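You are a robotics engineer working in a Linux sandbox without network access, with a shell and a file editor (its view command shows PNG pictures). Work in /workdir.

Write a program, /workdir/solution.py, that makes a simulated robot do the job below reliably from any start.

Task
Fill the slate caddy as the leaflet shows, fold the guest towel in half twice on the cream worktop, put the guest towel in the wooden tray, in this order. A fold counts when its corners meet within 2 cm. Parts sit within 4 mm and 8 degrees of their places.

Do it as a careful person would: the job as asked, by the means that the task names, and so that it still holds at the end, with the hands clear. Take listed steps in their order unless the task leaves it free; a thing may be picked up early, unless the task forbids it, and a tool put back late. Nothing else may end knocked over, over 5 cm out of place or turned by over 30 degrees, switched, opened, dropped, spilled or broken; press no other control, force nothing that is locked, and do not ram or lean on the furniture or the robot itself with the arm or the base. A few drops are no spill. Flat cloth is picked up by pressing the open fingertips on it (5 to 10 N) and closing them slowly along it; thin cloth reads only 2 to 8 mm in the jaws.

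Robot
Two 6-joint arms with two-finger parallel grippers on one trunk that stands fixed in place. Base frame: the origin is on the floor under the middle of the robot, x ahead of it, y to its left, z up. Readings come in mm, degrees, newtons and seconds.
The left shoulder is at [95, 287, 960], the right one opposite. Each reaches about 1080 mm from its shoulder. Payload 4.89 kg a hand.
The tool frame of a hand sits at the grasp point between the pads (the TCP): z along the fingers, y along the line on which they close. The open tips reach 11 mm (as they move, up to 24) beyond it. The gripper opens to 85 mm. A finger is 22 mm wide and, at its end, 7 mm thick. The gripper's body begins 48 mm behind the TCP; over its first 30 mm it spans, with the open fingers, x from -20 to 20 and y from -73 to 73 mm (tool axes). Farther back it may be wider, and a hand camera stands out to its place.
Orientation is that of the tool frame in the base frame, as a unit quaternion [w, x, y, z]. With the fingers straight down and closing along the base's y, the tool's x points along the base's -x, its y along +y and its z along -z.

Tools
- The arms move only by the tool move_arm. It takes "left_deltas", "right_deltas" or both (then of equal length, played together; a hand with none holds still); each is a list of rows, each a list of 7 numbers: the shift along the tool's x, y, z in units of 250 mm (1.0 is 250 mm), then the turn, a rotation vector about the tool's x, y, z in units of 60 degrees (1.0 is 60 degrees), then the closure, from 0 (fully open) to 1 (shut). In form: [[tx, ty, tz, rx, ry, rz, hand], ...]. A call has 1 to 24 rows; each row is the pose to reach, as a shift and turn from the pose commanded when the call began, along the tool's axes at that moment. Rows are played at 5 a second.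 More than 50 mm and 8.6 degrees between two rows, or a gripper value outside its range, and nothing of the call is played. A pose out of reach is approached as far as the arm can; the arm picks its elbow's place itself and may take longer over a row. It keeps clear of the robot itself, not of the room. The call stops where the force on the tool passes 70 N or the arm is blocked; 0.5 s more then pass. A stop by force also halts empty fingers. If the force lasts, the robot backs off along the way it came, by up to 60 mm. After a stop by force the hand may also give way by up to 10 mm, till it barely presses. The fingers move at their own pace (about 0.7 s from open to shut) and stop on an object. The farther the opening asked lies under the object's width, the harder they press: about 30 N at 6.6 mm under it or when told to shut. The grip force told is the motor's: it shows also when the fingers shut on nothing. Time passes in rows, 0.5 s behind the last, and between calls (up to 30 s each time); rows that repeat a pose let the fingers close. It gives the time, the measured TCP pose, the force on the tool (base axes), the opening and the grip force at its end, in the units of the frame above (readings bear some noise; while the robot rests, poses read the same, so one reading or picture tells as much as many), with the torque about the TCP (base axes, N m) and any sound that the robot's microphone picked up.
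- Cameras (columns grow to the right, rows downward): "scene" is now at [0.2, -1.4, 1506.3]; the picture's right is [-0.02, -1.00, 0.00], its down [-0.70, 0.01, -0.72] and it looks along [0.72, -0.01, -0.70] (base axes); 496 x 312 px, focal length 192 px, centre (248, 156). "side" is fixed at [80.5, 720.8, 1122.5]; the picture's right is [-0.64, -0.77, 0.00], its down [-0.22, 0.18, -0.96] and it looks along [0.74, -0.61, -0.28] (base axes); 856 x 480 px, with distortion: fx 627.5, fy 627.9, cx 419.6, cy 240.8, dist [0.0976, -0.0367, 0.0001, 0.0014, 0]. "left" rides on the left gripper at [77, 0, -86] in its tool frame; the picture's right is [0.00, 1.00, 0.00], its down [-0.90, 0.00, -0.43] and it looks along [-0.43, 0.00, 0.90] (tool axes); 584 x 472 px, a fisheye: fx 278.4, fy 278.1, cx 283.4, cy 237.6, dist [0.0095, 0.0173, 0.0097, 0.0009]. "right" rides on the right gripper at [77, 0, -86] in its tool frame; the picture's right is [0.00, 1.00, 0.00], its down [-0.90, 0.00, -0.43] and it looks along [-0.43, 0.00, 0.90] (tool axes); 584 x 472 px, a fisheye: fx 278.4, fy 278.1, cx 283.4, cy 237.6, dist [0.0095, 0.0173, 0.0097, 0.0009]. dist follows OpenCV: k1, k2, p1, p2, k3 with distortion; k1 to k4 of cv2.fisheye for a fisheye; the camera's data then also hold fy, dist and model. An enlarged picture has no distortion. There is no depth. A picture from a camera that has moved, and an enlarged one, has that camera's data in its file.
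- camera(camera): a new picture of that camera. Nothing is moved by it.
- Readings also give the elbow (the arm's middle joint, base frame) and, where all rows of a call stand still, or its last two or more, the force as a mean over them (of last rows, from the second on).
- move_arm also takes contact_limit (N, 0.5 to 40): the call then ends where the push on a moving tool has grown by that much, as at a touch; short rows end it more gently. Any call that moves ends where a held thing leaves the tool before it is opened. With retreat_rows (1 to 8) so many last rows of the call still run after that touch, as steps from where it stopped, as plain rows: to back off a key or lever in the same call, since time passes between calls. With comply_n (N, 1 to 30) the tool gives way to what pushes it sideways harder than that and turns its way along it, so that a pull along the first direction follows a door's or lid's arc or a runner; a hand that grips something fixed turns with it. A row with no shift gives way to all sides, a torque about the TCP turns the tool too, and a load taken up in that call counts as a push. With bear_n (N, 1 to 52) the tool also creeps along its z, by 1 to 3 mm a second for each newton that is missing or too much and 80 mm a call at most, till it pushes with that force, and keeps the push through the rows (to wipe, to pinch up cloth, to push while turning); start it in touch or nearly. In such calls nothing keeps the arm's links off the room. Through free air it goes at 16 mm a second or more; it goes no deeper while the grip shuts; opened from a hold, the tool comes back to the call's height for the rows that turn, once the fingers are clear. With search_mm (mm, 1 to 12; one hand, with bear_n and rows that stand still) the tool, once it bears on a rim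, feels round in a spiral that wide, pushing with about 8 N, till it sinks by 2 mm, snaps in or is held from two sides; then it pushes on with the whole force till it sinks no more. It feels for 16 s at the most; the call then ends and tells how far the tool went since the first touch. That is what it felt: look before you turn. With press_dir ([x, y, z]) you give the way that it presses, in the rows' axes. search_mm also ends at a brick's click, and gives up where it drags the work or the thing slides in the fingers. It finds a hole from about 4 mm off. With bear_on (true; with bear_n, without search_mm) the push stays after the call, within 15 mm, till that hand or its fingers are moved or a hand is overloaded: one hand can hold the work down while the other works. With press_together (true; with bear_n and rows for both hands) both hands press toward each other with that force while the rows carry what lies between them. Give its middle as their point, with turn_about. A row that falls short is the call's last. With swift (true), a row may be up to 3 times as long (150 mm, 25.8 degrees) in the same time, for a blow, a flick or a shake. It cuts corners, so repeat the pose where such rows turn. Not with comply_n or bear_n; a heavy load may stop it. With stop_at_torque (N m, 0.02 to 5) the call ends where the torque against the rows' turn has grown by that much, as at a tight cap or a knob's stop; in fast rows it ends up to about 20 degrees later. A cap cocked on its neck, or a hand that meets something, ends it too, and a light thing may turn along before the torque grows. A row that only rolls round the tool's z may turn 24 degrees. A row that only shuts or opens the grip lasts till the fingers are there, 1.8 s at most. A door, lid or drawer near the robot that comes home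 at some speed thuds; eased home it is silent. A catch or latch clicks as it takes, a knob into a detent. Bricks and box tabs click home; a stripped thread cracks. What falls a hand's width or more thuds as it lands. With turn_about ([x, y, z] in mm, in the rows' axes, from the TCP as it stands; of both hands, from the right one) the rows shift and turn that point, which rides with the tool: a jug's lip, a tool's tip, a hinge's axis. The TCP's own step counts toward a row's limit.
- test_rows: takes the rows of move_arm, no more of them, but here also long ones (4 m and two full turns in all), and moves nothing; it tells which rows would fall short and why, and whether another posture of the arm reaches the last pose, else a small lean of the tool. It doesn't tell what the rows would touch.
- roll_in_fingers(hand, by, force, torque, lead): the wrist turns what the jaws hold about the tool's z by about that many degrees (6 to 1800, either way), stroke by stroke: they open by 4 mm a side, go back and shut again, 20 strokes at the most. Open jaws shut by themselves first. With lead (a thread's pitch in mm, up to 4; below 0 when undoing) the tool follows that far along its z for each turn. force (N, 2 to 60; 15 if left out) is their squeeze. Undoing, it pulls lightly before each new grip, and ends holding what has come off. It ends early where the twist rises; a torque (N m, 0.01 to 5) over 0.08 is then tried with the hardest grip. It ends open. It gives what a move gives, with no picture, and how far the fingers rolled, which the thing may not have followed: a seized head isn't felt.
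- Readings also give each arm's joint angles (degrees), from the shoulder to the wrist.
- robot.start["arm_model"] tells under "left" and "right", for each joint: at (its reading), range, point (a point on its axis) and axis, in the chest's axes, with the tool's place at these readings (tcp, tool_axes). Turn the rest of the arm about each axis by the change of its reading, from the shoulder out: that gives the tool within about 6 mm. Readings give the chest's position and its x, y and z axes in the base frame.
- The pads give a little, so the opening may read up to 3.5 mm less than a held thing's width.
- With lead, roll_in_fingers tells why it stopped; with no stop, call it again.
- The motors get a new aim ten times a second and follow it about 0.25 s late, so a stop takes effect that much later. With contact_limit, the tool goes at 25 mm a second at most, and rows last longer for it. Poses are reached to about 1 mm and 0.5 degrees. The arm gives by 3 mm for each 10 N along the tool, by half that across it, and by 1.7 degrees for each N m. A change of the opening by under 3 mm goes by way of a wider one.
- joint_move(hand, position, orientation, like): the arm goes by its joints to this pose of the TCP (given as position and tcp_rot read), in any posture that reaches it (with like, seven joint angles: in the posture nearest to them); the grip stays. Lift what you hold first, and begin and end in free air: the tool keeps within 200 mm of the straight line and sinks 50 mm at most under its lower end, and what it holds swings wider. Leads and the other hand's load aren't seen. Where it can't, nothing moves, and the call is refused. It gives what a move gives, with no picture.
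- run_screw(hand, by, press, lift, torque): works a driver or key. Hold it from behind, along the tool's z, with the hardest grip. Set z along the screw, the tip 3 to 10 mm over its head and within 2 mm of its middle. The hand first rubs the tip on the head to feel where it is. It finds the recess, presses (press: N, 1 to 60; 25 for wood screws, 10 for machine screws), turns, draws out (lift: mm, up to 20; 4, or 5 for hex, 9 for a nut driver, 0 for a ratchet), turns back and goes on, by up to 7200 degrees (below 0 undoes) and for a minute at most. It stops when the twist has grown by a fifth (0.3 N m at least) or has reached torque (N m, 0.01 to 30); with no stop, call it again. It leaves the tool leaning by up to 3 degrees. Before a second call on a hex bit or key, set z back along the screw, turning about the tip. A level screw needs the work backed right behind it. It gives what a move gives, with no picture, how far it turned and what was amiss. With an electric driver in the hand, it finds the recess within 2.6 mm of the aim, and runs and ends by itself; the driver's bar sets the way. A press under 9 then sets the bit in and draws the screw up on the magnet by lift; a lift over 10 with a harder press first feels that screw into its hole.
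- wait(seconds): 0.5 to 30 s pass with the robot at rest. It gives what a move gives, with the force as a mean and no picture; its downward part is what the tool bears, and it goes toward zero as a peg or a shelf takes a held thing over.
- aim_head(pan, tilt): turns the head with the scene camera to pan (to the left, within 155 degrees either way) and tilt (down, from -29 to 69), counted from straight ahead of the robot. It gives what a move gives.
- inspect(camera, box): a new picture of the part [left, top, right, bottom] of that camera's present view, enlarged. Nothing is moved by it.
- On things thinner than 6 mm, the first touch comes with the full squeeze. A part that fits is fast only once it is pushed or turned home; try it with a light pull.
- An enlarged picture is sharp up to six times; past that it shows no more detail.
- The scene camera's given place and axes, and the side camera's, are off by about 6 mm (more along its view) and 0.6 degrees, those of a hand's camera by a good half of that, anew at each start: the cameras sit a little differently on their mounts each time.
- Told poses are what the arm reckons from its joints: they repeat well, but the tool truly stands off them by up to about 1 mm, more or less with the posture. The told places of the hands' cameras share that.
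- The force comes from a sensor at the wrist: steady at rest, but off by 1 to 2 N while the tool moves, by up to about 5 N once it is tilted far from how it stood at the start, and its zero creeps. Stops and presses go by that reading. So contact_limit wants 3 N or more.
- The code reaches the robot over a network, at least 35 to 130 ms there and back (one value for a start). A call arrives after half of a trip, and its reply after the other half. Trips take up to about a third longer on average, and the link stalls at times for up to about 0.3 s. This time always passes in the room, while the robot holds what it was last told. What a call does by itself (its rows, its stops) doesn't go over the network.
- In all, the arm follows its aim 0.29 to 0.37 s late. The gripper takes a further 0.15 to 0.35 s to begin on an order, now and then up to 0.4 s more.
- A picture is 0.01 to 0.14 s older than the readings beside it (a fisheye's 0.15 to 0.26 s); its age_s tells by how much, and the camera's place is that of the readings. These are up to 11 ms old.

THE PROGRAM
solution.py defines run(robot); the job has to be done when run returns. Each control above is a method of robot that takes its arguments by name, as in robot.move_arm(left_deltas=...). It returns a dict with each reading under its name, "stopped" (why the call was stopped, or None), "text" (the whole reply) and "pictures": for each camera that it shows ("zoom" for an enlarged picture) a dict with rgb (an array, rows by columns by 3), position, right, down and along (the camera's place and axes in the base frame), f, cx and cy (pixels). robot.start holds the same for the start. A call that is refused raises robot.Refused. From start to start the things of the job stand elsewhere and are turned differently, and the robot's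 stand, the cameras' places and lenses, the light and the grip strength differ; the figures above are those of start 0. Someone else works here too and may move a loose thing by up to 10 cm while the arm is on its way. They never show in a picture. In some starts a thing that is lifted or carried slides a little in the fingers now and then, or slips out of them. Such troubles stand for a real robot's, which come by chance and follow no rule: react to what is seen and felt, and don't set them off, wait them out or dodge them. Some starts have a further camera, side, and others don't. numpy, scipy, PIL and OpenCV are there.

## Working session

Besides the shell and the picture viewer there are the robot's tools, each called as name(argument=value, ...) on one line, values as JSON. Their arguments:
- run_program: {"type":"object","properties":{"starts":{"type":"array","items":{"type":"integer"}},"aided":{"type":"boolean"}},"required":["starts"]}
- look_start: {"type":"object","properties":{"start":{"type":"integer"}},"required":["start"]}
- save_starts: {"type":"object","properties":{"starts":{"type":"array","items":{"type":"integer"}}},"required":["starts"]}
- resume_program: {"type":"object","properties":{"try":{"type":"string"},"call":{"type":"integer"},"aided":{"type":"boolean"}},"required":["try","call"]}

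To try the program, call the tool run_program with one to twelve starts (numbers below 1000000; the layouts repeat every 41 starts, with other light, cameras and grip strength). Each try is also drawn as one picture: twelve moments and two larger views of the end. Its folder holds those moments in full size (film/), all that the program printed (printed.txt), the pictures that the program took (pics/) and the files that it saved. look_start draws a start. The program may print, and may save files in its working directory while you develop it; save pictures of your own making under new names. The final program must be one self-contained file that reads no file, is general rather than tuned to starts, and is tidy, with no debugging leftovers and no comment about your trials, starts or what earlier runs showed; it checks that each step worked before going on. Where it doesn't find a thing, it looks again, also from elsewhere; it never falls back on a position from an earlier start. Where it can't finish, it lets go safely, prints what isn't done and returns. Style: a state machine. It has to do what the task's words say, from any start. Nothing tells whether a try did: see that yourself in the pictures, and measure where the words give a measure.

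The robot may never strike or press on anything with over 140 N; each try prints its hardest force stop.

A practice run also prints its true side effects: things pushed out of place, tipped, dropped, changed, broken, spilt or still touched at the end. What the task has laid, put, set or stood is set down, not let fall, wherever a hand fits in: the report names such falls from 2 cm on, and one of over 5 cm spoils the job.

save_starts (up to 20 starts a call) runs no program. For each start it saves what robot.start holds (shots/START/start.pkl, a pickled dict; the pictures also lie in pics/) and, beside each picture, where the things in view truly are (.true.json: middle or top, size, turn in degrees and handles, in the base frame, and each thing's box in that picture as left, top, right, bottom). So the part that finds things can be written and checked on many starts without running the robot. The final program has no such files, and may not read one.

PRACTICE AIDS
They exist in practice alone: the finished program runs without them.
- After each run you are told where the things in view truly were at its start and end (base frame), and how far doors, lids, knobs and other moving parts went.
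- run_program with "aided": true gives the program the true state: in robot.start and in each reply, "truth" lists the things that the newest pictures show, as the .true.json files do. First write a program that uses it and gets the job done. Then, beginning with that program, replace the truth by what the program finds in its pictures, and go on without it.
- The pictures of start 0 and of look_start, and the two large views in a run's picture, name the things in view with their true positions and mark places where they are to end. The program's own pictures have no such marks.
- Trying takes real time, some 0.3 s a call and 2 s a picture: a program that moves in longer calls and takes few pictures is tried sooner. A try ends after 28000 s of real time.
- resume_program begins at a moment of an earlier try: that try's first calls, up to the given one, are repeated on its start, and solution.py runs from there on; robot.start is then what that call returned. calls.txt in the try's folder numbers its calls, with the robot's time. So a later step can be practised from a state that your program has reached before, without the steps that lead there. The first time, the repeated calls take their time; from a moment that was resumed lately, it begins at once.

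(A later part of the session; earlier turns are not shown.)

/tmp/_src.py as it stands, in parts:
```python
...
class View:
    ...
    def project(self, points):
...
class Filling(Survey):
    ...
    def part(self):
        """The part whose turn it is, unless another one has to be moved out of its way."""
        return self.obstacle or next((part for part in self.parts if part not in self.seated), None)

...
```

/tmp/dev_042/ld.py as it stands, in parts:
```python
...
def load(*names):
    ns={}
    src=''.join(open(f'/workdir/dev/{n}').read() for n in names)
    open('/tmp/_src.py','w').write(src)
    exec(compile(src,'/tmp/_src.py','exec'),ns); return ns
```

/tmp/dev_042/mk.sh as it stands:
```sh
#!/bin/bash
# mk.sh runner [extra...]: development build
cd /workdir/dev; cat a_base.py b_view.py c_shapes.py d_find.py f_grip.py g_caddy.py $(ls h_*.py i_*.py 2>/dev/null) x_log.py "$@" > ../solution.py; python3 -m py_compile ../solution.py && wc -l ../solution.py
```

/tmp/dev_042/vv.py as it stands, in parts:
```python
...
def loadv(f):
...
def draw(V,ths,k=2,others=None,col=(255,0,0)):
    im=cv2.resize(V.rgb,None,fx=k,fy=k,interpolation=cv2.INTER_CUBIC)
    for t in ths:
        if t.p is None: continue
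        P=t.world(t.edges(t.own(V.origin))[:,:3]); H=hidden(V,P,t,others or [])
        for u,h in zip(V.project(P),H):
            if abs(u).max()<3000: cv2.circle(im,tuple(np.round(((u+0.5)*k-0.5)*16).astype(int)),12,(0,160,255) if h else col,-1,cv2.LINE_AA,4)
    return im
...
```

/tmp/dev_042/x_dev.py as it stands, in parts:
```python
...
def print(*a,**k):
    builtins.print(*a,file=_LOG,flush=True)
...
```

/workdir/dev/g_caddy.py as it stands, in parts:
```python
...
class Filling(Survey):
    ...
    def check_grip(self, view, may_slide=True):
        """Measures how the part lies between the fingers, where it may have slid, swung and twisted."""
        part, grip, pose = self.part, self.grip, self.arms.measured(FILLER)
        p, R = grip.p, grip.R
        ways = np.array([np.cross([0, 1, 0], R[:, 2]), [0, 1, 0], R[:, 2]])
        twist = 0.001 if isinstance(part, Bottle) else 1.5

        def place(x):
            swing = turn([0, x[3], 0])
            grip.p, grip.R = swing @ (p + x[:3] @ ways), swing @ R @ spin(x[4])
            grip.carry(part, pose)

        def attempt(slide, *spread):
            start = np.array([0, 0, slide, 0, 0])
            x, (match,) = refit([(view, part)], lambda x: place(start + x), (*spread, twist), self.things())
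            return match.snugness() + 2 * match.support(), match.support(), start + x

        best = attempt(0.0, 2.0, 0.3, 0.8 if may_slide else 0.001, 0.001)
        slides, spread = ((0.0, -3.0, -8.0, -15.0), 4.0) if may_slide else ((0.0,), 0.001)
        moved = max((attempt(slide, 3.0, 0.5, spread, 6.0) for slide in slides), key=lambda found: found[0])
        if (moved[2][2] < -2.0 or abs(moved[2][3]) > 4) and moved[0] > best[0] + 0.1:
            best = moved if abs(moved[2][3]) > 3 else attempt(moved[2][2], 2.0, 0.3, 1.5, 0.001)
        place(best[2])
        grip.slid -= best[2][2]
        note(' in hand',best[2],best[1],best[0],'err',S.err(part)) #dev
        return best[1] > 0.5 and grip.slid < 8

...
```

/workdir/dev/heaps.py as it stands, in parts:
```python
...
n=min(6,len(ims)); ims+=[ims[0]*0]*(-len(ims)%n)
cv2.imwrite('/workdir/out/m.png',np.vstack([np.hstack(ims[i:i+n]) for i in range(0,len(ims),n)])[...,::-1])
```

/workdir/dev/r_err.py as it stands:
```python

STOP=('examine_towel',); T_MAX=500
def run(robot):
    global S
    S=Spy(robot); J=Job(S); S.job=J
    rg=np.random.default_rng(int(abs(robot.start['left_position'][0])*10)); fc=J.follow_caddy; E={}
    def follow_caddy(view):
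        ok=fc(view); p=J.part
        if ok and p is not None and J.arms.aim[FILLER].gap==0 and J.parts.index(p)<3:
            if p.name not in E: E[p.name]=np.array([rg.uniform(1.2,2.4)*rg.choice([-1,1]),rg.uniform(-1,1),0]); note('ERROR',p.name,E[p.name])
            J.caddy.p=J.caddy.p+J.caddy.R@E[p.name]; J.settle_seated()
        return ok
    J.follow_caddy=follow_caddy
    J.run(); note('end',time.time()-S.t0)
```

```bash
cd /workdir; sed -i 's/twist = 0.001 if isinstance(part, Bottle) else 1.5/twist = 0.001 if isinstance(part, Bottle) else 5.0/' dev/g_caddy.py; dev/mk.sh r_err.py; cat dev/i_fold.py
```

```text
2697 ../solution.py


# ----------------------------------------------------------------------------
# States: folding the towel and putting it in the tray
# ----------------------------------------------------------------------------

HALF_LENGTH, HALF_WIDTH = 200.0, 140.0
OVERHANG = 23.0


class Sheet:
    """The folded towel as the head sees it: the four straight edges of its outline, and where they meet."""

    def __init__(self, view, height):
        low, high = (lying_outline(view, TABLE_Z + z).flat for z in (2, height))
        away = heading(wrap(cv2.minAreaRect(low.astype(np.float32))[2], 90))
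        edges = {}
        for name, out in (("near", -away), ("far", away), ("left", across(away)), ("right", -across(away))):
            flat = high if name == "far" else low
            depth, along = flat @ out, flat @ across(out)
            points = flat[(depth > depth.mean()) & (np.abs(along - (along.max() + along.min()) / 2) < 0.36 * np.ptp(along))]
            edges[name] = straight_line(points)
        self.corners = {hand: crossing(edges["near"], edges[hand]) for hand in HANDS}
        self.far_corners = {hand: crossing(edges["far"], edges[hand]) for hand in HANDS}
        self.near = np.mean(list(self.corners.values()), axis=0)
        self.along = unit(self.corners["left"] - self.corners["right"])
        self.away = -across(self.along)
        self.widths = np.array([dist(*corners.values()) for corners in (self.corners, self.far_corners)])
        self.lengths = np.array([dist(self.corners[hand], self.far_corners[hand]) for hand in HANDS])
        self.roughness = max(scatter for _, _, scatter in edges.values())

    @property
    def skew(self):
        return bearing(self.away)


class Folding(Spreading):
    """The towel is folded with its corners over the worktop's front edge, where level fingers can clamp them."""

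    sheet = None

    def see_towel(self):
        """Finds the lying towel, wherever it is, and returns a closer view of it."""
        view = self.eyes.zoom(lying_outline(self.overlook(), TABLE_Z).points.mean(axis=0), 480)
        S.keep('sheet%d'%self.folds,view); S.tw('sheet') #dev
        return view

    def fold_anew(self):
        self.folds = 0
        return self.pull_towel_out

    def sweep(self, *places, **options):
        """Moves both hands with the towel between them; a place holds an x and y for each hand, and a height."""
        self.move({hand: [self.spread_pose(hand, at(xy[hand], z)) for xy, z in places] for hand in HANDS}, **options)
        if not self.has_cloth(*HANDS):
            raise Trouble("the towel slipped from the fingers")

    def in_line(self, x):
        return {hand: (self.front + x, self.arms.aim[hand].p[1]) for hand in HANDS}

    def lay_towel(self):
        """Draws the towel's lower half out on the worktop and finds its two corners."""
        self.sweep((self.in_line(10), SPREAD_Z), step=12, hold=5)
        self.sweep(*[(self.in_line(x), z) for x, z in ((20, 1160), (100, 1135), (160, 1100), (265, 985))], step=22, hold=3)
        view = self.eyes.zoom(np.array([self.front + 60, self.fold_y, TABLE_Z]), 480)
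        S.keep('laid',view); S.tw('laid') #dev
        outline = lying_outline(view, TABLE_Z + 2)
        corners = {hand: outline.corner_near(self.in_line(35)[hand], 60) for hand in HANDS}
        note('hems',[c and (c.p,c.angle) for c in corners.values()]) #dev
        if None in corners.values() or abs(dist(*(corner.p for corner in corners.values())) - TOWEL_WIDTH) > 14:
            return self.stretch_towel
        self.hem = {hand: corner.p[:2] for hand, corner in corners.items()}
        return self.fold_lengthwise

    def fold_lengthwise(self):
        """Brings the held corners back onto the lying ones. Let go, a corner falls over by what the fingers held."""
        shift = np.mean([self.hem[hand][1] - self.arms.aim[hand].p[1] for hand in HANDS]) + 2
        ends = {hand: np.array([self.hem[hand][0] + 30, self.arms.aim[hand].p[1] + shift]) for hand in HANDS}
        self.sweep(*[({hand: end + (x, 0) for hand, end in ends.items()}, z)
                     for x, z in ((195, 960), (105, 890), (35, 820), (0, 783))], step=22, hold=2)
        S.snap(); S.tw('held down') #dev
        self.set_gap(40, *HANDS)
        self.move({hand: self.arms.aim[hand].moved([-20, 0, 45]) for hand in HANDS}, step=15)
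        self.folds = 1
        return self.check_fold

    def is_neat(self, sheet):
        """Whether the outline is that of the towel folded so many times; corners that are apart make it larger or askew."""
        width = TOWEL_WIDTH + 5 if self.folds == 1 else HALF_WIDTH
        return (max(abs(sheet.widths - width)) < 18 and -25 < min(sheet.lengths) - HALF_LENGTH
                and max(sheet.lengths) - HALF_LENGTH < 18 and sheet.roughness < 5)

    def misplacement(self, sheet):
        """How far the towel's near left corner is from its place before the worktop's edge."""
        return np.array([self.front - OVERHANG, self.fold_y + TOWEL_WIDTH / 2]) - sheet.corners["left"]

    def check_fold(self):
        self.sheet = sheet = Sheet(self.see_towel(), 15 * self.folds)
        note('sheet',list(sheet.corners.values()),list(sheet.far_corners.values()),'w',sheet.widths,'l',sheet.lengths,'skew',sheet.skew,'rough',sheet.roughness) #dev
        if not self.is_neat(sheet):
            return self.fold_anew
        x, y = self.misplacement(sheet)
        if self.folds == 1 and -3 < x < 10 and abs(y) < 20 and abs(sheet.skew) < 1.5:
            return self.fold_across
        if self.folds == 2 and -6 < x < 16 and abs(y) < 40 and abs(sheet.skew) < 10:
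            return self.stow_towel
        return self.slide_towel

    def slide_towel(self):
        """Slides the folded towel square to the worktop's edge, with its corners over it."""
        sheet = self.sheet
        self.slide(sheet.near, sheet.away, sheet.corners["left"] + self.misplacement(sheet) - (0, sheet.widths[0] / 2), 100)
        return self.check_fold

    def fold_ways(self, near, far, corner, edge):
        """The arcs on which the two hands take the right edge over onto the left one, which runs from this corner."""
        sheet = self.sheet
        starts = (np.array([self.front - 28, sheet.corners["right"][1] + 14]),
                  sheet.corners["right"] + 183 * sheet.away + 33 * sheet.along)
        ends = (starts[0] + corner - sheet.corners["right"] + (4, -22), corner + 168 * edge - 66 * across(edge))
        ways = {near: [], far: []}
        for angle in (0, 20, 45, 70, 90, 110, 135, 160, 180):
            (cos, sin), share = heading(angle), angle / 180
            clamp, pinch = (start + (end - start) * (1 - cos) / 2 for start, end in zip(starts, ends))
            ways[near].append(Pose(at(clamp, TABLE_Z + 3 + 100 * sin + 23 * share), angle - 90, (86, 0), 0))
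            ways[far].append(within_reach(far, Pose(at(pinch, TABLE_Z + 35 + 80 * sin + 16 * share), 0, (0, 3), 0)))
        return ways

    def fold_across(self):
        """One hand clamps the two right corners, the other pinches the first fold's end, and both turn the half over."""
        arms, corner, edge = self.arms, self.sheet.corners["left"], self.sheet.away
        near, far = max((HANDS, HANDS[::-1]), key=lambda hands: min(
            clearance(*poses) for poses in zip(*map(self.fold_ways(*hands, corner, edge).get, HANDS))))
        ways = self.fold_ways(near, far, corner, edge)
        note('near',near,[clearance(*poses) for poses in zip(*map(ways.get, HANDS))]) #dev
        drift = at(18 * self.sheet.along, 0)
        pinch = ways[far][0].but(gap=44).moved(-drift)
        self.travel({far: pinch.lifted(790), near: READY[near].but(gap=44)})
        if not self.clamp_layers(near, ways[near][0].but(gap=44)):
            return self.check_fold
        self.pinch(far, pinch, 10, 5, drift)
        if not self.has_cloth(*HANDS):
            return self.put_towel_down
        self.move({hand: way[1:5] for hand, way in ways.items()}, step=20, hold=2)
        view = self.eyes.zoom(at(corner + (80, -80), TABLE_Z), 480)
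        S.st('top'); S.keep('top',view); S.tw('top') #dev
        seen = lying_outline(view, TABLE_Z + 2).corner_near(corner, 30, 150)
        note('lying corner',corner,seen and (seen.p,seen.edges,seen.lengths)) #dev
        if seen:
            ways = self.fold_ways(near, far, seen.p[:2], max(seen.edges, key=lambda edge: edge[0])[:2])
        self.move({hand: way[5:] for hand, way in ways.items()}, step=20, hold=2)
        S.st('down'); S.keep('down',self.eyes.zoom(np.array([self.front + 80, self.fold_y, TABLE_Z]), 480)); S.tw('down') #dev
        self.folds = 2
        self.set_gap(36, far)
        self.move({far: [arms.aim[far].moved(shift) for shift in ((0, 12, 15), (0, 22, 60), (0, 22, 140))]}, step=25)
        self.park(far)
        self.move({near: arms.aim[near].moved(UP * 6).but(gap=22)}, rows=2)
        return self.check_fold

    def clamp_layers(self, hand, pose):
        """Clamps the overhanging corners of the folded towel. Returns whether the fingers hold them all."""
        self.reach_in({hand: pose})
        self.set_gap(0, hand)
        S.snap(); S.st('clamp'); note('clamped',S.near(self.arms.aim[hand].p,self.arms.aim[hand].R)) #dev
        if self.arms.width(hand) > 3.2 * self.folds:
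            return True
        self.set_gap(pose.gap, hand)
        return False

    def over_tray(self, x, y, z):
        """The right hand's pose so far along and across the tray, with the towel that it holds in line with the tray."""
        angle = wrap(bearing(self.tray.R[:, 0]), 180)
        p = self.tray.p[:2] + x * heading(angle) + y * across(heading(angle))
        return within_reach("right", Pose(at(p, z), 90 + angle, 78 * heading(angle), 0), spare=0.0)

    def stow_towel(self):
        """Clamps the four corners and lifts the towel with level fingers, so that its layers do not shift."""
        pose = Pose([self.front - 28, self.sheet.corners["left"][1] - 20, TABLE_Z + 10], 90, (86, 0), 60)
        self.travel({"right": READY["right"].but(gap=pose.gap)})
        if not self.clamp_layers("right", pose):
            return self.check_fold
        pose = pose.but(lean=(78, 0), gap=0)
        self.move({"right": [pose.moved(shift) for shift in ((5, 0, 40), (45, 0, 120), (130, 0, 190), (170, 0, 235))]},
                  step=20)
        return self.carry_towel

    def carry_towel(self):
        """Takes the towel over the tray, and makes sure that the tray is still there."""
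        start = self.arms.aim["right"]
        track([self.eyes.zoom(self.tray.p, 700)], self.tray, self.things())
        self.move({"right": self.over_tray(100, 5, 985)}, step=25, hold=4)
        view, before = self.eyes.zoom(self.tray.p, 700), self.tray.p
        trust = track([view], self.tray, self.things())
        note('tray',trust,dist(before,self.tray.p),S.err(self.tray),self.arms.width('right')); S.keep('over',view) #dev
        if not self.has_cloth("right"):
            return self.put_towel_down
        if dist(before, self.tray.p) > 10:
            self.move({"right": start}, step=25)
            return self.carry_towel
        return self.lay_in_tray

    def lay_in_tray(self):
        """Lays the towel down from its far end on, which hangs right under the held corners."""
        way = ((85, 5, 945), (45, 18, 910), (-40, 40, 850), (-90, 48, 810), (-103, 50, 793))
        self.move({"right": [self.over_tray(*place) for place in way]}, step=15, hold=2)
        S.st('in'); S.keep('in',self.eyes.zoom(self.tray.p, 480)); S.tw('in') #dev
        self.set_gap(28, "right")
        return self.check_tray

    def check_tray(self):
        """Checks that the towel has kept its folded size and that the tray's rim shows all round it."""
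        view = self.see_towel()
        outline = lying_outline(view, TABLE_Z + 20)
        width, length = sorted(cv2.minAreaRect(outline.flat.astype(np.float32))[1])
        wood = patches(grown(view.coloured("tray"), -1), join=20) or [np.zeros((1, 2))]
        rim = cv2.convexHull(wood[0].astype(np.float32))
        inside = np.mean([cv2.pointPolygonTest(rim, pixel, True) > -6 for pixel in view.project(outline.points).tolist()])
        note('in tray',width,length,inside) #dev
        self.stowed = inside > 0.85 and abs(width - HALF_WIDTH) < 28 and -20 < length - HALF_LENGTH < 50
        return self.check_caddy if self.stowed else self.fold_anew

    def put_towel_down(self):
        """Frees the hands: a towel that hangs is laid out, and one that lies is let go."""
        if any(self.has_cloth(hand) and self.arms.aim[hand].p[2] > 880 for hand in HANDS):
            return self.drop_towel
        self.set_gap(44, *HANDS)
        self.park()
        return self.examine_towel
```

run_program(starts=[1,3,6,15,22,33], aided=true)

```text
start 1: the program ran to its end; ended at 235 s after 154 calls; force stops 0; side effects: none; picture: runs/043_start1/film.png
truly, at the start (base frame, mm): slate caddy middle [806.0, 118.0, 753.0], turned -121.0 degrees; mini shampoo middle [987.0, 254.0, 780.0], turned -167.0 degrees; mini conditioner middle [769.0, 449.0, 780.0], turned -142.0 degrees; mini lotion middle [816.0, 281.0, 780.0], turned -163.0 degrees; mini shower gel middle [779.0, 388.0, 780.0], turned 164.0 degrees; guest soap middle [922.0, 249.0, 770.0], turned -172.0 degrees; dental kit middle [704.0, 403.0, 782.0], turned 63.0 degrees; guest towel middle [768.0, -175.0, 762.0], its own corners [[797.0, -95.0, 743.0], [720.0, -204.0, 743.0], [708.0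, -289.0, 745.0], [840.0, -131.0, 744.0]], 26% lying open; cream worktop top [955.0, -100.0, 740.0], turned -90.0 degrees; towel tray top [770.0, -435.0, 746.0], turned -90.0 degrees
truly, at the end (base frame, mm): slate caddy middle [794.0, 124.0, 753.0], turned -122.0 degrees; mini shampoo middle [701.0, 183.0, 786.0], turned -170.0 degrees; mini conditioner middle [738.0, 160.0, 786.0], turned -175.0 degrees; mini lotion middle [776.0, 136.0, 786.0], turned 180.0 degrees; mini shower gel middle [812.0, 113.0, 786.0], turned 176.0 degrees; guest soap middle [849.0, 91.0, 776.0], turned -122.0 degrees; dental kit middle [888.0, 66.0, 788.0], turned 59.0 degrees; guest towel middle [768.0, -175.0, 762.0], its own corners [[797.0, -95.0, 743.0], [720.0, -204.0, 743.0], [708.0, -289.0, 745.0], [840.0, -131.0, 744.0]], 26% lying open; cream worktop top [955.0, -100.0, 740.0], turned -90.0 degrees; towel tray top [770.0, -435.0, 746.0], turned -90.0 degrees

start 3: the program ran to its end; ended at 319 s after 196 calls; force stops 0; side effects: none; picture: runs/043_start3/film.png
truly, at the start (base frame, mm): slate caddy middle [844.0, 64.0, 753.0], turned -94.0 degrees; mini shampoo middle [722.0, 154.0, 780.0], turned 134.0 degrees; mini conditioner middle [760.0, 229.0, 780.0], turned 160.0 degrees; mini lotion middle [665.0, 252.0, 780.0], turned 143.0 degrees; mini shower gel middle [649.0, 387.0, 780.0], turned -124.0 degrees; guest soap middle [948.0, 362.0, 770.0], turned -130.0 degrees; dental kit middle [742.0, 360.0, 782.0], turned -39.0 degrees; guest towel middle [829.0, -149.0, 762.0], its own corners [[830.0, -58.0, 743.0], [794.0, -192.0, 743.0], [808.0, -278.0, 748.0], [888.0, -78.0, 744.0]], 26% lying open; cream worktop top [955.0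, -100.0, 740.0], turned -90.0 degrees; towel tray top [770.0, -435.0, 746.0], turned -90.0 degrees; wooden tray middle [770.0, -435.0, 751.0], turned -90.0 degrees
truly, at the end (base frame, mm): slate caddy middle [834.0, 64.0, 753.0], turned -94.0 degrees; mini shampoo middle [725.0, 72.0, 786.0], turned 130.0 degrees; mini conditioner middle [768.0, 70.0, 786.0], turned 141.0 degrees; mini lotion middle [812.0, 65.0, 786.0], turned 124.0 degrees; mini shower gel middle [855.0, 62.0, 786.0], turned -159.0 degrees; guest soap middle [899.0, 59.0, 776.0], turned -94.0 degrees; dental kit middle [945.0, 56.0, 788.0], turned -94.0 degrees; guest towel middle [829.0, -149.0, 762.0], its own corners [[830.0, -58.0, 743.0], [794.0, -192.0, 743.0], [808.0, -278.0, 748.0], [888.0, -78.0, 744.0]], 26% lying open; cream worktop top [955.0, -100.0, 740.0], turned -90.0 degrees; towel tray top [770.0, -435.0, 746.0], turned -90.0 degrees

start 6: the program ran to its end; ended at 290 s after 175 calls; force stops 0; side effects: none; picture: runs/043_start6/film.png
truly, at the start (base frame, mm): slate caddy middle [814.0, 269.0, 753.0], turned -89.0 degrees; mini shampoo middle [866.0, 183.0, 780.0], turned 47.0 degrees; mini conditioner middle [955.0, 395.0, 780.0], turned 149.0 degrees; mini lotion middle [797.0, 382.0, 780.0], turned 28.0 degrees; mini shower gel middle [850.0, 381.0, 780.0], turned 24.0 degrees; guest soap middle [841.0, 450.0, 770.0], turned -165.0 degrees; dental kit middle [736.0, 406.0, 782.0], turned 33.0 degrees; guest towel middle [852.0, -66.0, 761.0], its own corners [[906.0, 10.0, 743.0], [798.0, -78.0, 743.0], [761.0, -160.0, 749.0], [939.0, -43.0, 743.0]], 26% lying open; cream worktop top [1005.0, 0.0, 740.0], turned -90.0 degrees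; towel tray top [820.0, -335.0, 746.0], turned -90.0 degrees
truly, at the end (base frame, mm): slate caddy middle [813.0, 270.0, 753.0], turned -89.0 degrees; mini shampoo middle [702.0, 268.0, 786.0], turned 49.0 degrees; mini conditioner middle [748.0, 269.0, 786.0], turned 150.0 degrees; mini lotion middle [791.0, 268.0, 786.0], turned 35.0 degrees; mini shower gel middle [836.0, 271.0, 786.0], turned 25.0 degrees; guest soap middle [878.0, 271.0, 776.0], turned -89.0 degrees; dental kit middle [925.0, 271.0, 788.0], turned 91.0 degrees; guest towel middle [852.0, -66.0, 761.0], its own corners [[906.0, 10.0, 743.0], [798.0, -78.0, 743.0], [761.0, -160.0, 749.0], [939.0, -43.0, 743.0]], 26% lying open; cream worktop top [1005.0, 0.0, 740.0], turned -90.0 degrees; towel tray top [820.0, -335.0, 746.0], turned -90.0 degrees
carry_part: stopped in row 10 (left hand): the held thing left the tool; the commanded pose is now the measured one

start 15: the program ran to its end; ended at 334 s after 184 calls; force stops 0; side effects: none; picture: runs/043_start15/film.png
truly, at the start (base frame, mm): slate caddy middle [812.0, 121.0, 753.0], turned -65.0 degrees; mini shampoo middle [766.0, 257.0, 780.0], turned -122.0 degrees; mini conditioner middle [685.0, 415.0, 780.0], turned -39.0 degrees; mini lotion middle [978.0, 281.0, 780.0], turned 178.0 degrees; mini shower gel middle [640.0, 325.0, 780.0], turned -84.0 degrees; guest soap middle [784.0, 331.0, 770.0], turned 118.0 degrees; dental kit middle [675.0, 260.0, 782.0], turned 166.0 degrees; guest towel middle [769.0, -167.0, 762.0], its own corners [[787.0, -79.0, 743.0], [725.0, -202.0, 743.0], [732.0, -306.0, 757.0], [831.0, -111.0, 744.0]], 26% lying open; cream worktop top [955.0, -100.0, 740.0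], turned -90.0 degrees; towel tray top [770.0, -435.0, 746.0], turned -90.0 degrees; wooden tray middle [770.0, -435.0, 751.0], turned -90.0 degrees
truly, at the end (base frame, mm): slate caddy middle [813.0, 120.0, 753.0], turned -65.0 degrees; mini shampoo middle [713.0, 73.0, 786.0], turned -129.0 degrees; mini conditioner middle [754.0, 92.0, 786.0], turned -61.0 degrees; mini lotion middle [793.0, 110.0, 786.0], turned -107.0 degrees; mini shower gel middle [832.0, 129.0, 786.0], turned -74.0 degrees; guest soap middle [871.0, 147.0, 776.0], turned 116.0 degrees; dental kit middle [914.0, 167.0, 788.0], turned 115.0 degrees; guest towel middle [769.0, -167.0, 762.0], its own corners [[787.0, -79.0, 743.0], [725.0, -202.0, 743.0], [732.0, -306.0, 757.0], [831.0, -111.0, 744.0]], 26% lying open; cream worktop top [955.0, -100.0, 740.0], turned -90.0 degrees; towel tray top [770.0, -435.0, 746.0], turned -90.0 degrees

start 22: the program ran to its end; ended at 263 s after 167 calls; force stops 0; side effects: none; picture: runs/043_start22/film.png
truly, at the start (base frame, mm): slate caddy middle [849.0, 155.0, 753.0], turned 57.0 degrees; mini shampoo middle [787.0, 319.0, 780.0], turned 6.0 degrees; mini conditioner middle [783.0, 399.0, 780.0], turned -155.0 degrees; mini lotion middle [641.0, 297.0, 780.0], turned -75.0 degrees; mini shower gel middle [838.0, 455.0, 780.0], turned -163.0 degrees; guest soap middle [899.0, 460.0, 770.0], turned 171.0 degrees; dental kit middle [952.0, 342.0, 782.0], turned -152.0 degrees; guest towel middle [758.0, -118.0, 761.0], its own corners [[801.0, -34.0, 743.0], [706.0, -136.0, 743.0], [679.0, -221.0, 749.0], [843.0, -84.0, 744.0]], 26% lying open; cream worktop top [955.0, -100.0, 740.0], turned -90.0 degrees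; towel tray top [770.0, -435.0, 746.0], turned -90.0 degrees
truly, at the end (base frame, mm): slate caddy middle [856.0, 151.0, 753.0], turned 58.0 degrees; mini shampoo middle [950.0, 92.0, 786.0], turned -11.0 degrees; mini conditioner middle [913.0, 115.0, 786.0], turned 173.0 degrees; mini lotion middle [875.0, 139.0, 786.0], turned -92.0 degrees; mini shower gel middle [839.0, 163.0, 786.0], turned 165.0 degrees; guest soap middle [802.0, 185.0, 776.0], turned 58.0 degrees; dental kit middle [763.0, 211.0, 788.0], turned -123.0 degrees; guest towel middle [758.0, -118.0, 761.0], its own corners [[801.0, -34.0, 743.0], [706.0, -136.0, 743.0], [679.0, -221.0, 749.0], [843.0, -84.0, 744.0]], 26% lying open; cream worktop top [955.0, -100.0, 740.0], turned -90.0 degrees; towel tray top [770.0, -435.0, 746.0], turned -90.0 degrees
pick_part: there is no way to take the dental kit

start 33: the program ran to its end; ended at 427 s after 265 calls; force stops 0; side effects: none; picture: runs/043_start33/film.png
truly, at the start (base frame, mm): slate caddy middle [865.0, 250.0, 753.0], turned -85.0 degrees; mini shampoo middle [781.0, 453.0, 780.0], turned 115.0 degrees; mini conditioner middle [769.0, 70.0, 780.0], turned -31.0 degrees; mini lotion middle [776.0, 146.0, 780.0], turned -9.0 degrees; mini shower gel middle [936.0, 355.0, 780.0], turned 176.0 degrees; guest soap middle [868.0, 430.0, 770.0], turned -156.0 degrees; dental kit middle [808.0, 390.0, 782.0], turned -166.0 degrees; guest towel middle [870.0, -55.0, 762.0], its own corners [[890.0, 27.0, 743.0], [831.0, -94.0, 743.0], [830.0, -177.0, 747.0], [937.0, 4.0, 744.0]], 26% lying open; cream worktop top [1005.0, -50.0, 740.0], turned -90.0 degrees; towel tray top [820.0, -385.0, 746.0],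 turned -90.0 degrees; wooden tray middle [820.0, -385.0, 751.0], turned -90.0 degrees
truly, at the end (base frame, mm): slate caddy middle [864.0, 251.0, 753.0], turned -85.0 degrees; mini shampoo middle [755.0, 241.0, 786.0], turned 90.0 degrees; mini conditioner middle [799.0, 245.0, 786.0], turned -26.0 degrees; mini lotion middle [843.0, 250.0, 786.0], turned 15.0 degrees; mini shower gel middle [885.0, 252.0, 786.0], turned -179.0 degrees; guest soap middle [928.0, 256.0, 776.0], turned -85.0 degrees; dental kit middle [974.0, 261.0, 788.0], turned -87.0 degrees; guest towel middle [870.0, -55.0, 762.0], its own corners [[890.0, 27.0, 743.0], [831.0, -94.0, 743.0], [830.0, -177.0, 747.0], [937.0, 4.0, 744.0]], 26% lying open; cream worktop top [1005.0, -50.0, 740.0], turned -90.0 degrees; towel tray top [820.0, -385.0, 746.0], turned -90.0 degrees
```

```bash
cd /workdir; for s in 1 3 6 15 22 33; do echo == $s; grep "ERROR\| down \[\|tip in\|set down\|EXC\|no way\|STOP" runs/043_start$s/log.txt | cut -c1-110 | awk '!/down \[[-0-9.]+ [-0-9.]+ -?[0-2]\.[0-9]+\]/ || p; {p=/tip in/}'; done
```

```text
== 1
[31 56s] ERROR dental kit [-1.90 0.08 0.00]
[35 62s] down [0.62 -0.19 20.4] [0.20 0.20 0.00] e[0.35 0.04 -0.09] y-0.1
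[39 68s] tip in [-1 -1] False [1.30 -0.80 0.50] e[4.45 -0.18 0.00] y0.1
[40 70s] down [-0.23 0.23 -0.11] [0.10 0.00 1.40] e[1.10 -0.30 -0.61] y-0.8
[52 89s] ERROR soap [-2.18 0.56 0.00]
[72 115s] down [-0.70 -0.96 20.7] [0.50 3.40 2.60] e[0.01 -0.36 0.73] y-0.9
[76 121s] tip in [-1 -1] False [1.50 2.00 4.70] e[3.25 0.98 0.00] y-0.2
[77 122s] down [-0.03 -0.01 19.3] [1.50 2.50 2.60] e[0.70 -0.29 -0.70] y1.8
[81 128s] tip in [-1 1] False [2.00 1.70 1.50] e[1.84 -0.31 0.00] y-0.6
[82 130s] down [0.19 -0.62 -0.10] [3.70 2.40 1.70] e[0.32 -0.86 -0.10] y-0.7
[94 148s] ERROR shower gel [-1.33 -0.81 0.00]
== 3
[31 59s] ERROR dental kit [1.42 -0.47 0.00]
[35 65s] down [0.24 0.01 13.5] [-0.40 0.30 0.70] e[2.82 -0.63 -5.96] y-1.3
[40 74s] set down [0.29 0.70 -6.49] e[2.81 0.65 -6.99] y-2.8
[59 106s] down [0.38 0.15 14.5] [-0.60 -0.10 0.80] e[6.09 -0.27 -5.02] y-0.1
[63 112s] tip in [-1 -1] False [0.90 -0.60 -0.40] e[4.80 -0.25 0.00] y0.8
[64 115s] down [0.15 0.21 -0.19] [0.00 1.10 0.10] e[3.14 -0.05 0.31] y-0.2
[76 134s] ERROR soap [-1.60 0.11 0.00]
[80 140s] down [-0.06 -0.54 20.3] [-0.20 0.00 1.30] e[1.17 0.17 0.28] y-0.4
[84 146s] tip in [-1 1] False [0.10 0.00 -0.30] e[2.83 -1.26 0.00] y-0.6
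[85 148s] down [-0.21 -0.01 -0.30] [0.10 0.20 2.00] e[1.08 -0.26 -0.30] y-0.6
[97 168s] ERROR shower gel [-2.33 0.22 0.00]
[101 174s] down [-0.28 -0.10 20.2] [0.60 0.00 1.10] e[0.80 0.13 0.19]
[105 180s] tip in [-1 -1] False [0.50 0.00 4.50] e[-1.89 0.05 0.00] y-0.1
[106 181s] down [-0.51 -0.71 19.6] [0.00 -0.60 1.50] e[0.12 0.17 -0.40]
[110 187s] tip in [-1 -1] False [-1.20 -0.50 3.50] e[-1.94 0.05 0.00] y-0.2
[111 188s] down [-0.32 -0.12 19.8] [0.60 -0.70 1.20] e[0.31 -0.42 -0.20]
[135 228s] down [1.04 0.31 18.3] [1.50 -0.50 0.70] e[0.18 -0.37 -0.68]
[139 234s] tip in [-1 -1] False [2.70 -0.80 0.00] e[1.27 1.18 0.00] y-0.2
[140 236s] down [0.30 -0.58 1.00] [0.40 -0.40 1.70] e[-0.03 0.27 -0.00]
== 6
[31 51s] ERROR dental kit [1.55 -0.88 0.00]
[66 112s]   STOP stopped in row 10 (left hand): the held thing left the tool; the commanded pose is now the me
[66 112s] EXC Traceback (most recent call last):
[84 160s] ERROR soap [1.25 -0.48 0.00]
[88 166s] down [0.07 0.56 20.3] [-0.60 0.10 0.70] e[-0.14 -0.51 0.33] y0.0
[92 172s] tip in [-1 1] False [1.90 0.90 -0.40] e[2.68 -2.14 0.00] y0.2
[93 174s] down [0.03 -0.24 -0.60] [0.00 0.10 1.10] e[0.16 -1.24 -0.60] y-0.1
[105 190s] ERROR shower gel [1.69 -0.70 0.00]
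[109 196s] down [-0.69 -0.07 18.7] [-0.40 -0.30 0.40] e[0.37 -0.66 -0.26]
[113 202s] tip in [-1 1] False [-0.90 -0.10 -0.50] e[2.33 -2.20 0.00] y0.2
[114 204s] down [0.52 0.41 1.60] [-0.50 -0.40 0.80] e[-0.65 -1.47 1.60]
[162 273s] down [0.20 0.56 18.7] [-0.50 -0.60 -0.70] e[-0.33 -1.07 -0.29]
[166 279s] tip in [-1 1] False [0.90 0.30 -0.60] e[1.02 -1.23 0.00] y0.3
[167 281s] down [0.32 -0.67 1.90] [-0.20 -0.80 1.20] e[-0.89 -1.34 0.90] TILT1
== 15
[31 51s] ERROR dental kit [2.31 -0.27 0.00]
[35 57s] down [0.17 0.14 19.9] [-0.10 -0.50 0.20] e[0.04 -0.14 -0.56] y-0.4
[39 62s] tip in [1 1] False [-0.10 -0.50 0.10] e[-1.71 -1.24 0.00] y-1.0
[40 65s] down [0.18 -0.41 -0.20] [0.20 -0.70 1.30] e[-0.37 0.28 -0.70] y-1.1
[52 82s] ERROR soap [-1.85 -1.00 0.00]
[56 88s] down [-0.30 0.62 20.1] [0.60 -0.40 1.30] e[0.17 -0.83 0.06] y-1.0
[60 94s] tip in [-1 -1] False [1.50 0.60 0.70] e[0.29 1.19 0.00] y0.0
[61 96s] down [0.60 0.57 -0.40] [1.00 -0.20 1.60] e[0.03 -0.71 -0.40] y-1.0
[73 114s] ERROR shower gel [-1.23 -0.29 0.00]
[89 139s]   STOP stopped in row 1 (left hand): the held thing left the tool; the commanded pose is now the mea
[105 178s]   STOP stopped in row 1 (left hand): the held thing left the tool; the commanded pose is now the me
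== 22
[23 30s] EXC ck (most recent call last):
    raise Trouble(f"there is no way to take the {part.name}")
<run_path>.Trouble: there is no way to take the dental kit
[59 101s] ERROR dental kit [-2.34 0.28 0.00]
[63 106s] down [0.28 -0.20 20.4] [0.00 -0.40 0.20] e[0.42 0.39 -0.13] y1.3
[67 112s] tip in [-1 1] False [0.80 -0.30 0.10] e[-0.09 3.35 0.00] y-0.4
[68 114s] down [0.19 -0.16 -0.20] [0.00 -0.70 0.70] e[0.91 0.45 -0.70] y0.7
[80 137s] ERROR soap [-2.00 -0.89 0.00]
[84 142s] down [0.47 0.11 20.0] [-0.20 -0.10 0.70] e[1.15 0.87 -0.00] y-0.9
[88 148s] tip in [-1 -1] False [0.10 0.10 -0.90] e[-1.00 1.25 0.00] y0.1
[89 150s] down [0.64 -0.08 -0.00] [0.70 0.20 0.70] e[0.89 0.22 -0.00] y0.0
[101 167s] ERROR shower gel [2.28 -0.95 0.00]
[105 173s] down [0.85 -0.41 18.8] [1.20 -1.20 0.50] e[0.23 1.21 -0.23]
[109 178s] tip in [-1 1] False [-1.10 0.00 -0.40] e[-0.81 3.25 0.00] y-0.1
[110 180s] down [0.38 -0.34 1.30] [0.20 -0.10 1.10] e[-0.52 0.72 0.30]
== 33
[31 56s] ERROR dental kit [1.52 0.29 0.00]
[38 67s] set down [0.44 -0.13 -9.04] e[1.68 -0.04 -9.54] y-0.6 TILT6
[60 102s] set down [0.67 -0.15 -9.30] e[1.78 -0.23 -9.80] y-0.7 TILT6
[82 136s] set down [0.30 -0.02 24.8] e[6.53 -0.01 24.3] y0.5
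[104 170s] set down [-0.03 -0.12 -9.19] e[2.25 0.79 -9.70] y0.0 TILT5
[126 205s] set down [-0.92 -0.80 -9.07] e[1.41 -0.54 -9.57] y0.5 TILT6
[148 240s] set down [0.15 -0.34 -8.88] e[1.21 -0.32 -9.38] y-0.7 TILT5
[167 270s] down [0.09 0.12 20.7] [-0.30 0.60 0.40] e[-0.27 -0.69 0.19] y-0.9
[171 276s] tip in [-1 1] False [-0.30 0.20 -0.50] e[2.83 0.24 0.00] y-0.9
[172 278s] down [0.05 0.85 -0.30] [0.30 -0.20 0.90] e[0.14 -0.22 0.20] y0.9
[184 307s] ERROR soap [2.09 0.14 0.00]
[188 313s] down [-0.50 0.20 20.5] [-0.20 -0.10 0.80] e[-0.20 -0.36 0.54] y-1.2 TILT1
[192 319s] tip in [-1 1] False [-0.10 0.00 -0.70] e[2.69 -0.35 0.00] y-0.6
[193 321s] down [0.46 -0.50 -0.30] [-0.40 0.20 1.20] e[1.48 0.07 -0.30] y-0.6
[205 338s] ERROR shower gel [-1.59 -0.68 0.00]
```

```bash
cd /workdir; grep -v "STATE\| part \|track" runs/043_start33/log.txt | sed -n '8,52p' | cut -c1-120; echo; grep -v "STATE\| part \|track" runs/043_start3/log.txt | sed -n '8,28p' | cut -c1-120; echo; grep -v "STATE\|track" runs/043_start22/log.txt | sed -n '8,32p' | cut -c1-120
```

```text
[23 30s] plan dental kit grip lean [2.41 -9.71] yaw -76.1
[25 44s] hover 0.87 e[0.60 -0.41 0.50] y-0.6
[28 51s] closed 29.3 [-0.40 -0.30 -0.50] off [0.10 0.21 0.20] e[0.60 0.59 -0.50] y0.4
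[31 56s]  in hand [1.51 0.11 -0.02 -0.00 -1.18] 0.95 2.68 err e[0.47 -0.18 0.69] y-0.8
[31 56s]  caddy 0.99 moved 1.31 e[0.54 -0.00 0.00] y-0.9
[31 56s] ERROR dental kit [1.52 0.29 0.00]
[33 58s]  in hand [-0.90 -0.07 -9.62 -5.75 0.47] 0.87 2.63 err e[2.09 0.15 -9.25] y-0.7
[35 62s]  in hand [0.78 -0.04 -0.50 -0.00 0.04] 0.97 2.67 err e[2.58 0.39 -10.0] y-0.8 TILT6
[38 67s] set down [0.44 -0.13 -9.04] e[1.68 -0.04 -9.54] y-0.6 TILT6
[45 75s] plan dental kit grip lean [9.15 4.03] yaw 23.8
[47 80s] hover 0.86 e[0.04 -0.04 0.50] y-0.0
[50 86s] closed 29.3 [-0.10 -0.40 0.10] off [0.06 -0.36 -0.30] e[0.04 -0.04 -0.50] y-0.0
[53 91s]  in hand [0.98 -0.07 0.01 -0.00 -0.12] 0.95 2.72 err e[1.42 -0.08 -0.39] y-0.2
[53 91s]  caddy 0.99 moved 1.48 e[0.45 0.23 0.00] y-0.9
[55 94s]  in hand [-1.05 -0.02 -9.04 -5.91 -0.73] 0.87 2.62 err e[2.63 -0.18 -9.61] y-0.8
[57 97s]  in hand [0.38 -0.03 -0.28 -0.00 0.34] 0.97 2.75 err e[2.26 -0.58 -10.2] y-0.3 TILT6
[60 102s] set down [0.67 -0.15 -9.30] e[1.78 -0.23 -9.80] y-0.7 TILT6
[67 110s] plan dental kit grip lean [9.91 1.36] yaw 7.79
[69 116s] hover 0.86 e[0.94 -0.95 0.50] y0.0
[72 122s] closed 29.3 [0.10 0.30 0.70] off [0.26 0.15 -0.30] e[0.94 0.05 0.50] y0.0
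[75 127s]  in hand [0.24 0.10 0.23 0.00 -0.99] 0.96 2.69 err e[1.11 -0.00 0.03] y-1.6
[75 127s]  caddy 1.00 moved 1.26 e[0.58 0.02 0.00] y-0.9
[77 129s]  in hand [-0.21 -0.20 -9.12 -5.62 0.88] 0.84 2.55 err e[2.48 -0.29 -9.09] y-0.8
[79 133s]  in hand [0.19 -0.04 -0.54 -0.00 0.28] 0.96 2.72 err e[2.38 0.39 -9.74] y-0.5 TILT5
[82 136s] set down [0.30 -0.02 24.8] e[6.53 -0.01 24.3] y0.5
[89 144s] plan dental kit grip lean [9.93 1.18] yaw 6.76
[91 149s] hover 0.92 e[0.08 -0.22 0.50] y0.5
[94 155s] closed 29.3 [-0.30 0.00 -0.40] off [0.22 0.42 -0.30] e[0.08 -1.22 0.50] y0.5
[97 160s]  in hand [0.88 0.06 0.01 -0.00 -0.55] 0.96 2.75 err e[1.38 -0.39 -0.49] y-0.6
[97 160s]  caddy 0.99 moved 1.21 e[0.56 -0.03 0.00] y-0.9
[99 162s]  in hand [-0.98 -0.22 -9.50 -5.74 1.14] 0.85 2.58 err e[2.35 -0.53 -9.38] y-0.0
[101 166s]  in hand [0.88 0.01 -0.31 -0.00 -0.79] 0.97 2.72 err e[2.13 0.62 -9.59] y-0.8 TILT5
[104 170s] set down [-0.03 -0.12 -9.19] e[2.25 0.79 -9.70] y0.0 TILT5
[111 179s] plan dental kit grip lean [9.26 3.78] yaw 22.2
[113 184s] hover 0.89 e[0.31 -0.23 0.50] y0.5
[116 190s] closed 29.3 [-0.50 -0.10 -0.10] off [0.29 0.03 0.20] e[0.31 -0.23 -0.50] y-0.5
[119 195s]  in hand [0.61 -0.08 -0.30 -0.00 0.07] 0.93 2.66 err e[0.63 -0.44 -0.10] y-0.3
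[119 195s]  caddy 0.99 moved 1.46 e[0.46 0.20 0.00] y-0.9
[121 197s]  in hand [-0.70 -0.09 -9.82 -5.83 -0.16] 0.89 2.63 err e[2.90 -0.11 -9.39] y-0.4
[123 201s]  in hand [0.13 -0.03 -0.06 -0.00 0.15] 0.96 2.76 err e[2.30 -0.58 -9.47] y0.5 TILT6
[126 205s] set down [-0.92 -0.80 -9.07] e[1.41 -0.54 -9.57] y0.5 TILT6
[133 214s] plan dental kit grip lean [9.93 1.17] yaw 6.74
[135 219s] hover 0.90 e[0.15 -0.49 0.50] y-0.6
[138 225s] closed 29.6 [-0.60 0.00 0.20] off [0.25 0.19 -0.10] e[0.15 -0.49 -0.50] y-0.6
[141 230s]  in hand [1.01 0.09 -0.09 -0.00 -0.69] 0.95 2.72 err e[0.78 -0.80 0.11] y-1.0

[23 31s] plan dental kit grip lean [14.5 13.8] yaw 43.7
[25 47s] hover 0.96 e[0.16 0.22 0.50] y-0.9
[28 54s] closed 29.2 [-0.30 0.60 -0.20] off [0.54 -0.42 0.20] e[0.16 1.22 -0.50] y0.1
[31 59s]  in hand [2.82 0.02 -6.61 -0.00 -1.64] 0.93 2.78 err e[3.48 -0.03 -6.50] y-1.7
[31 59s]  caddy 1.00 moved 0.34 e[0.23 0.27 0.00] y-0.1
[31 59s] ERROR dental kit [1.42 -0.47 0.00]
[33 61s]  in hand [-0.43 0.02 0.15 0.00 0.20] 0.84 2.46 err e[3.11 0.00 -6.86] y-1.8
[33 61s]  caddy 1.00 moved 1.16 e[0.54 0.13 0.00] y-0.2
[35 65s] down [0.24 0.01 13.5] [-0.40 0.30 0.70] e[2.82 -0.63 -5.96] y-1.3
[37 69s]  in hand [-0.31 0.08 -0.14 0.00 -1.29] 0.94 2.62 err e[2.42 0.57 -6.71] y-3.0 TILT1
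[40 74s] set down [0.29 0.70 -6.49] e[2.81 0.65 -6.99] y-2.8
[47 82s] plan dental kit grip lean [19.2 5.74] yaw 16.7
[49 88s] hover 0.96 e[0.44 0.05 0.50] y0.6
[52 94s] closed 29.6 [-1.10 0.90 0.00] off [0.06 -0.15 -0.10] e[0.44 0.05 -0.50] y0.6
[55 100s]  in hand [3.40 0.06 -5.93 -0.00 -1.57] 0.94 2.71 err e[3.21 -0.52 -5.53] y-1.0
[55 100s]  caddy 1.00 moved 0.33 e[0.35 0.39 0.00] y-0.2
[57 102s]  in hand [2.12 -0.04 0.62 -0.00 1.45] 0.98 2.75 err e[5.13 -0.14 -5.41] y0.3
[57 102s]  caddy 1.00 moved 1.24 e[0.58 0.26 0.00] y-0.2
[59 106s] down [0.38 0.15 14.5] [-0.60 -0.10 0.80] e[6.09 -0.27 -5.02] y-0.1
[61 108s]  in hand [-2.49 0.02 -0.00 0.00 -0.21] 0.92 2.54 err e[3.71 -0.08 0.10] y-0.3
[61 108s]  caddy 1.00 moved 1.67 e[0.41 0.32 0.00] y-0.2

[23 30s]  part dental kit 0.97 e[0.82 2.28 0.50] y-0.5
[23 30s]  part shower gel 0.89 e[0.98 3.14 0.00]
[23 30s]  part lotion 0.94 e[-0.59 1.24 0.00]
[23 30s]  part conditioner 0.91 e[0.15 2.71 0.00]
[23 30s]  part shampoo 0.94 e[0.12 1.59 0.00]
[23 30s]  part soap 0.92 e[63.1 -116.4 0.00] y17.7
[23 30s] via spot False
[23 30s] via spot False
[23 30s] EXC ck (most recent call last):
  File "solution.py", line 2561, in run
    state = state()
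  File "solution.py", line 1504, in pick_part
    arms, pose = self.arms, self.hover()
                            ~~~~~~~~~~^^
  File "solution.py", line 1488, in hover
    part, pose = self.part, self.plan()
                            ~~~~~~~~~^^
  File "solution.py", line 1474, in plan
    raise Trouble(f"there is no way to take the {part.name}")
<run_path>.Trouble: there is no way to take the dental kit

[24 39s] RECOVER 85.3 e[63.1 -116.4 0.00] y17.7
[29 41s]  part dental kit 0.96 e[0.52 2.11 0.50] y-0.8
[29 41s]  part shower gel 0.88 e[0.82 3.09 0.00]
[29 41s]  part lotion 0.94 e[-0.72 1.17 0.00]
```

```bash
cd /workdir; cat > /tmp/ih.py <<'E'
from vv import *
ims=[]
for f in sys.argv[1:]:
    v,T,d=loadv(f); part=T[d['tag'].split(' ',1)[1]]
    im=draw(v,[part],k=3,others=list(T.values()))
    c=(v.project(part.middle)*3).astype(int); im=im[c[1]-200:c[1]+330,c[0]-230:c[0]+230]
    im=(255*(im/255.)**0.6).astype(np.uint8); cv2.putText(im,f[-18:],(3,14),0,0.5,(255,0,0),1); ims.append(im)
cv2.imwrite('/workdir/out/m.png',np.hstack(ims)[...,::-1])
E
python3 - <<'E'
import pickle,glob
for s in (33,3):
    print([(f[-8:-4],pickle.load(open(f,'rb'))['tag']) for f in sorted(glob.glob(f'/workdir/runs/043_start{s}/v*.pkl'))[:5]])
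E
dev/py /tmp/ih.py runs/043_start33/v001.pkl runs/043_start33/v002.pkl runs/043_start3/v001.pkl
```

```text
[('v001', 'insert dental kit'), ('v002', 'insert dental kit'), ('v003', 'set down'), ('v004', 'stock'), ('v005', 'insert dental kit')]
[('v001', 'insert dental kit'), ('v002', 'insert dental kit'), ('v003', 'set down'), ('v004', 'stock'), ('v005', 'insert dental kit')]
```

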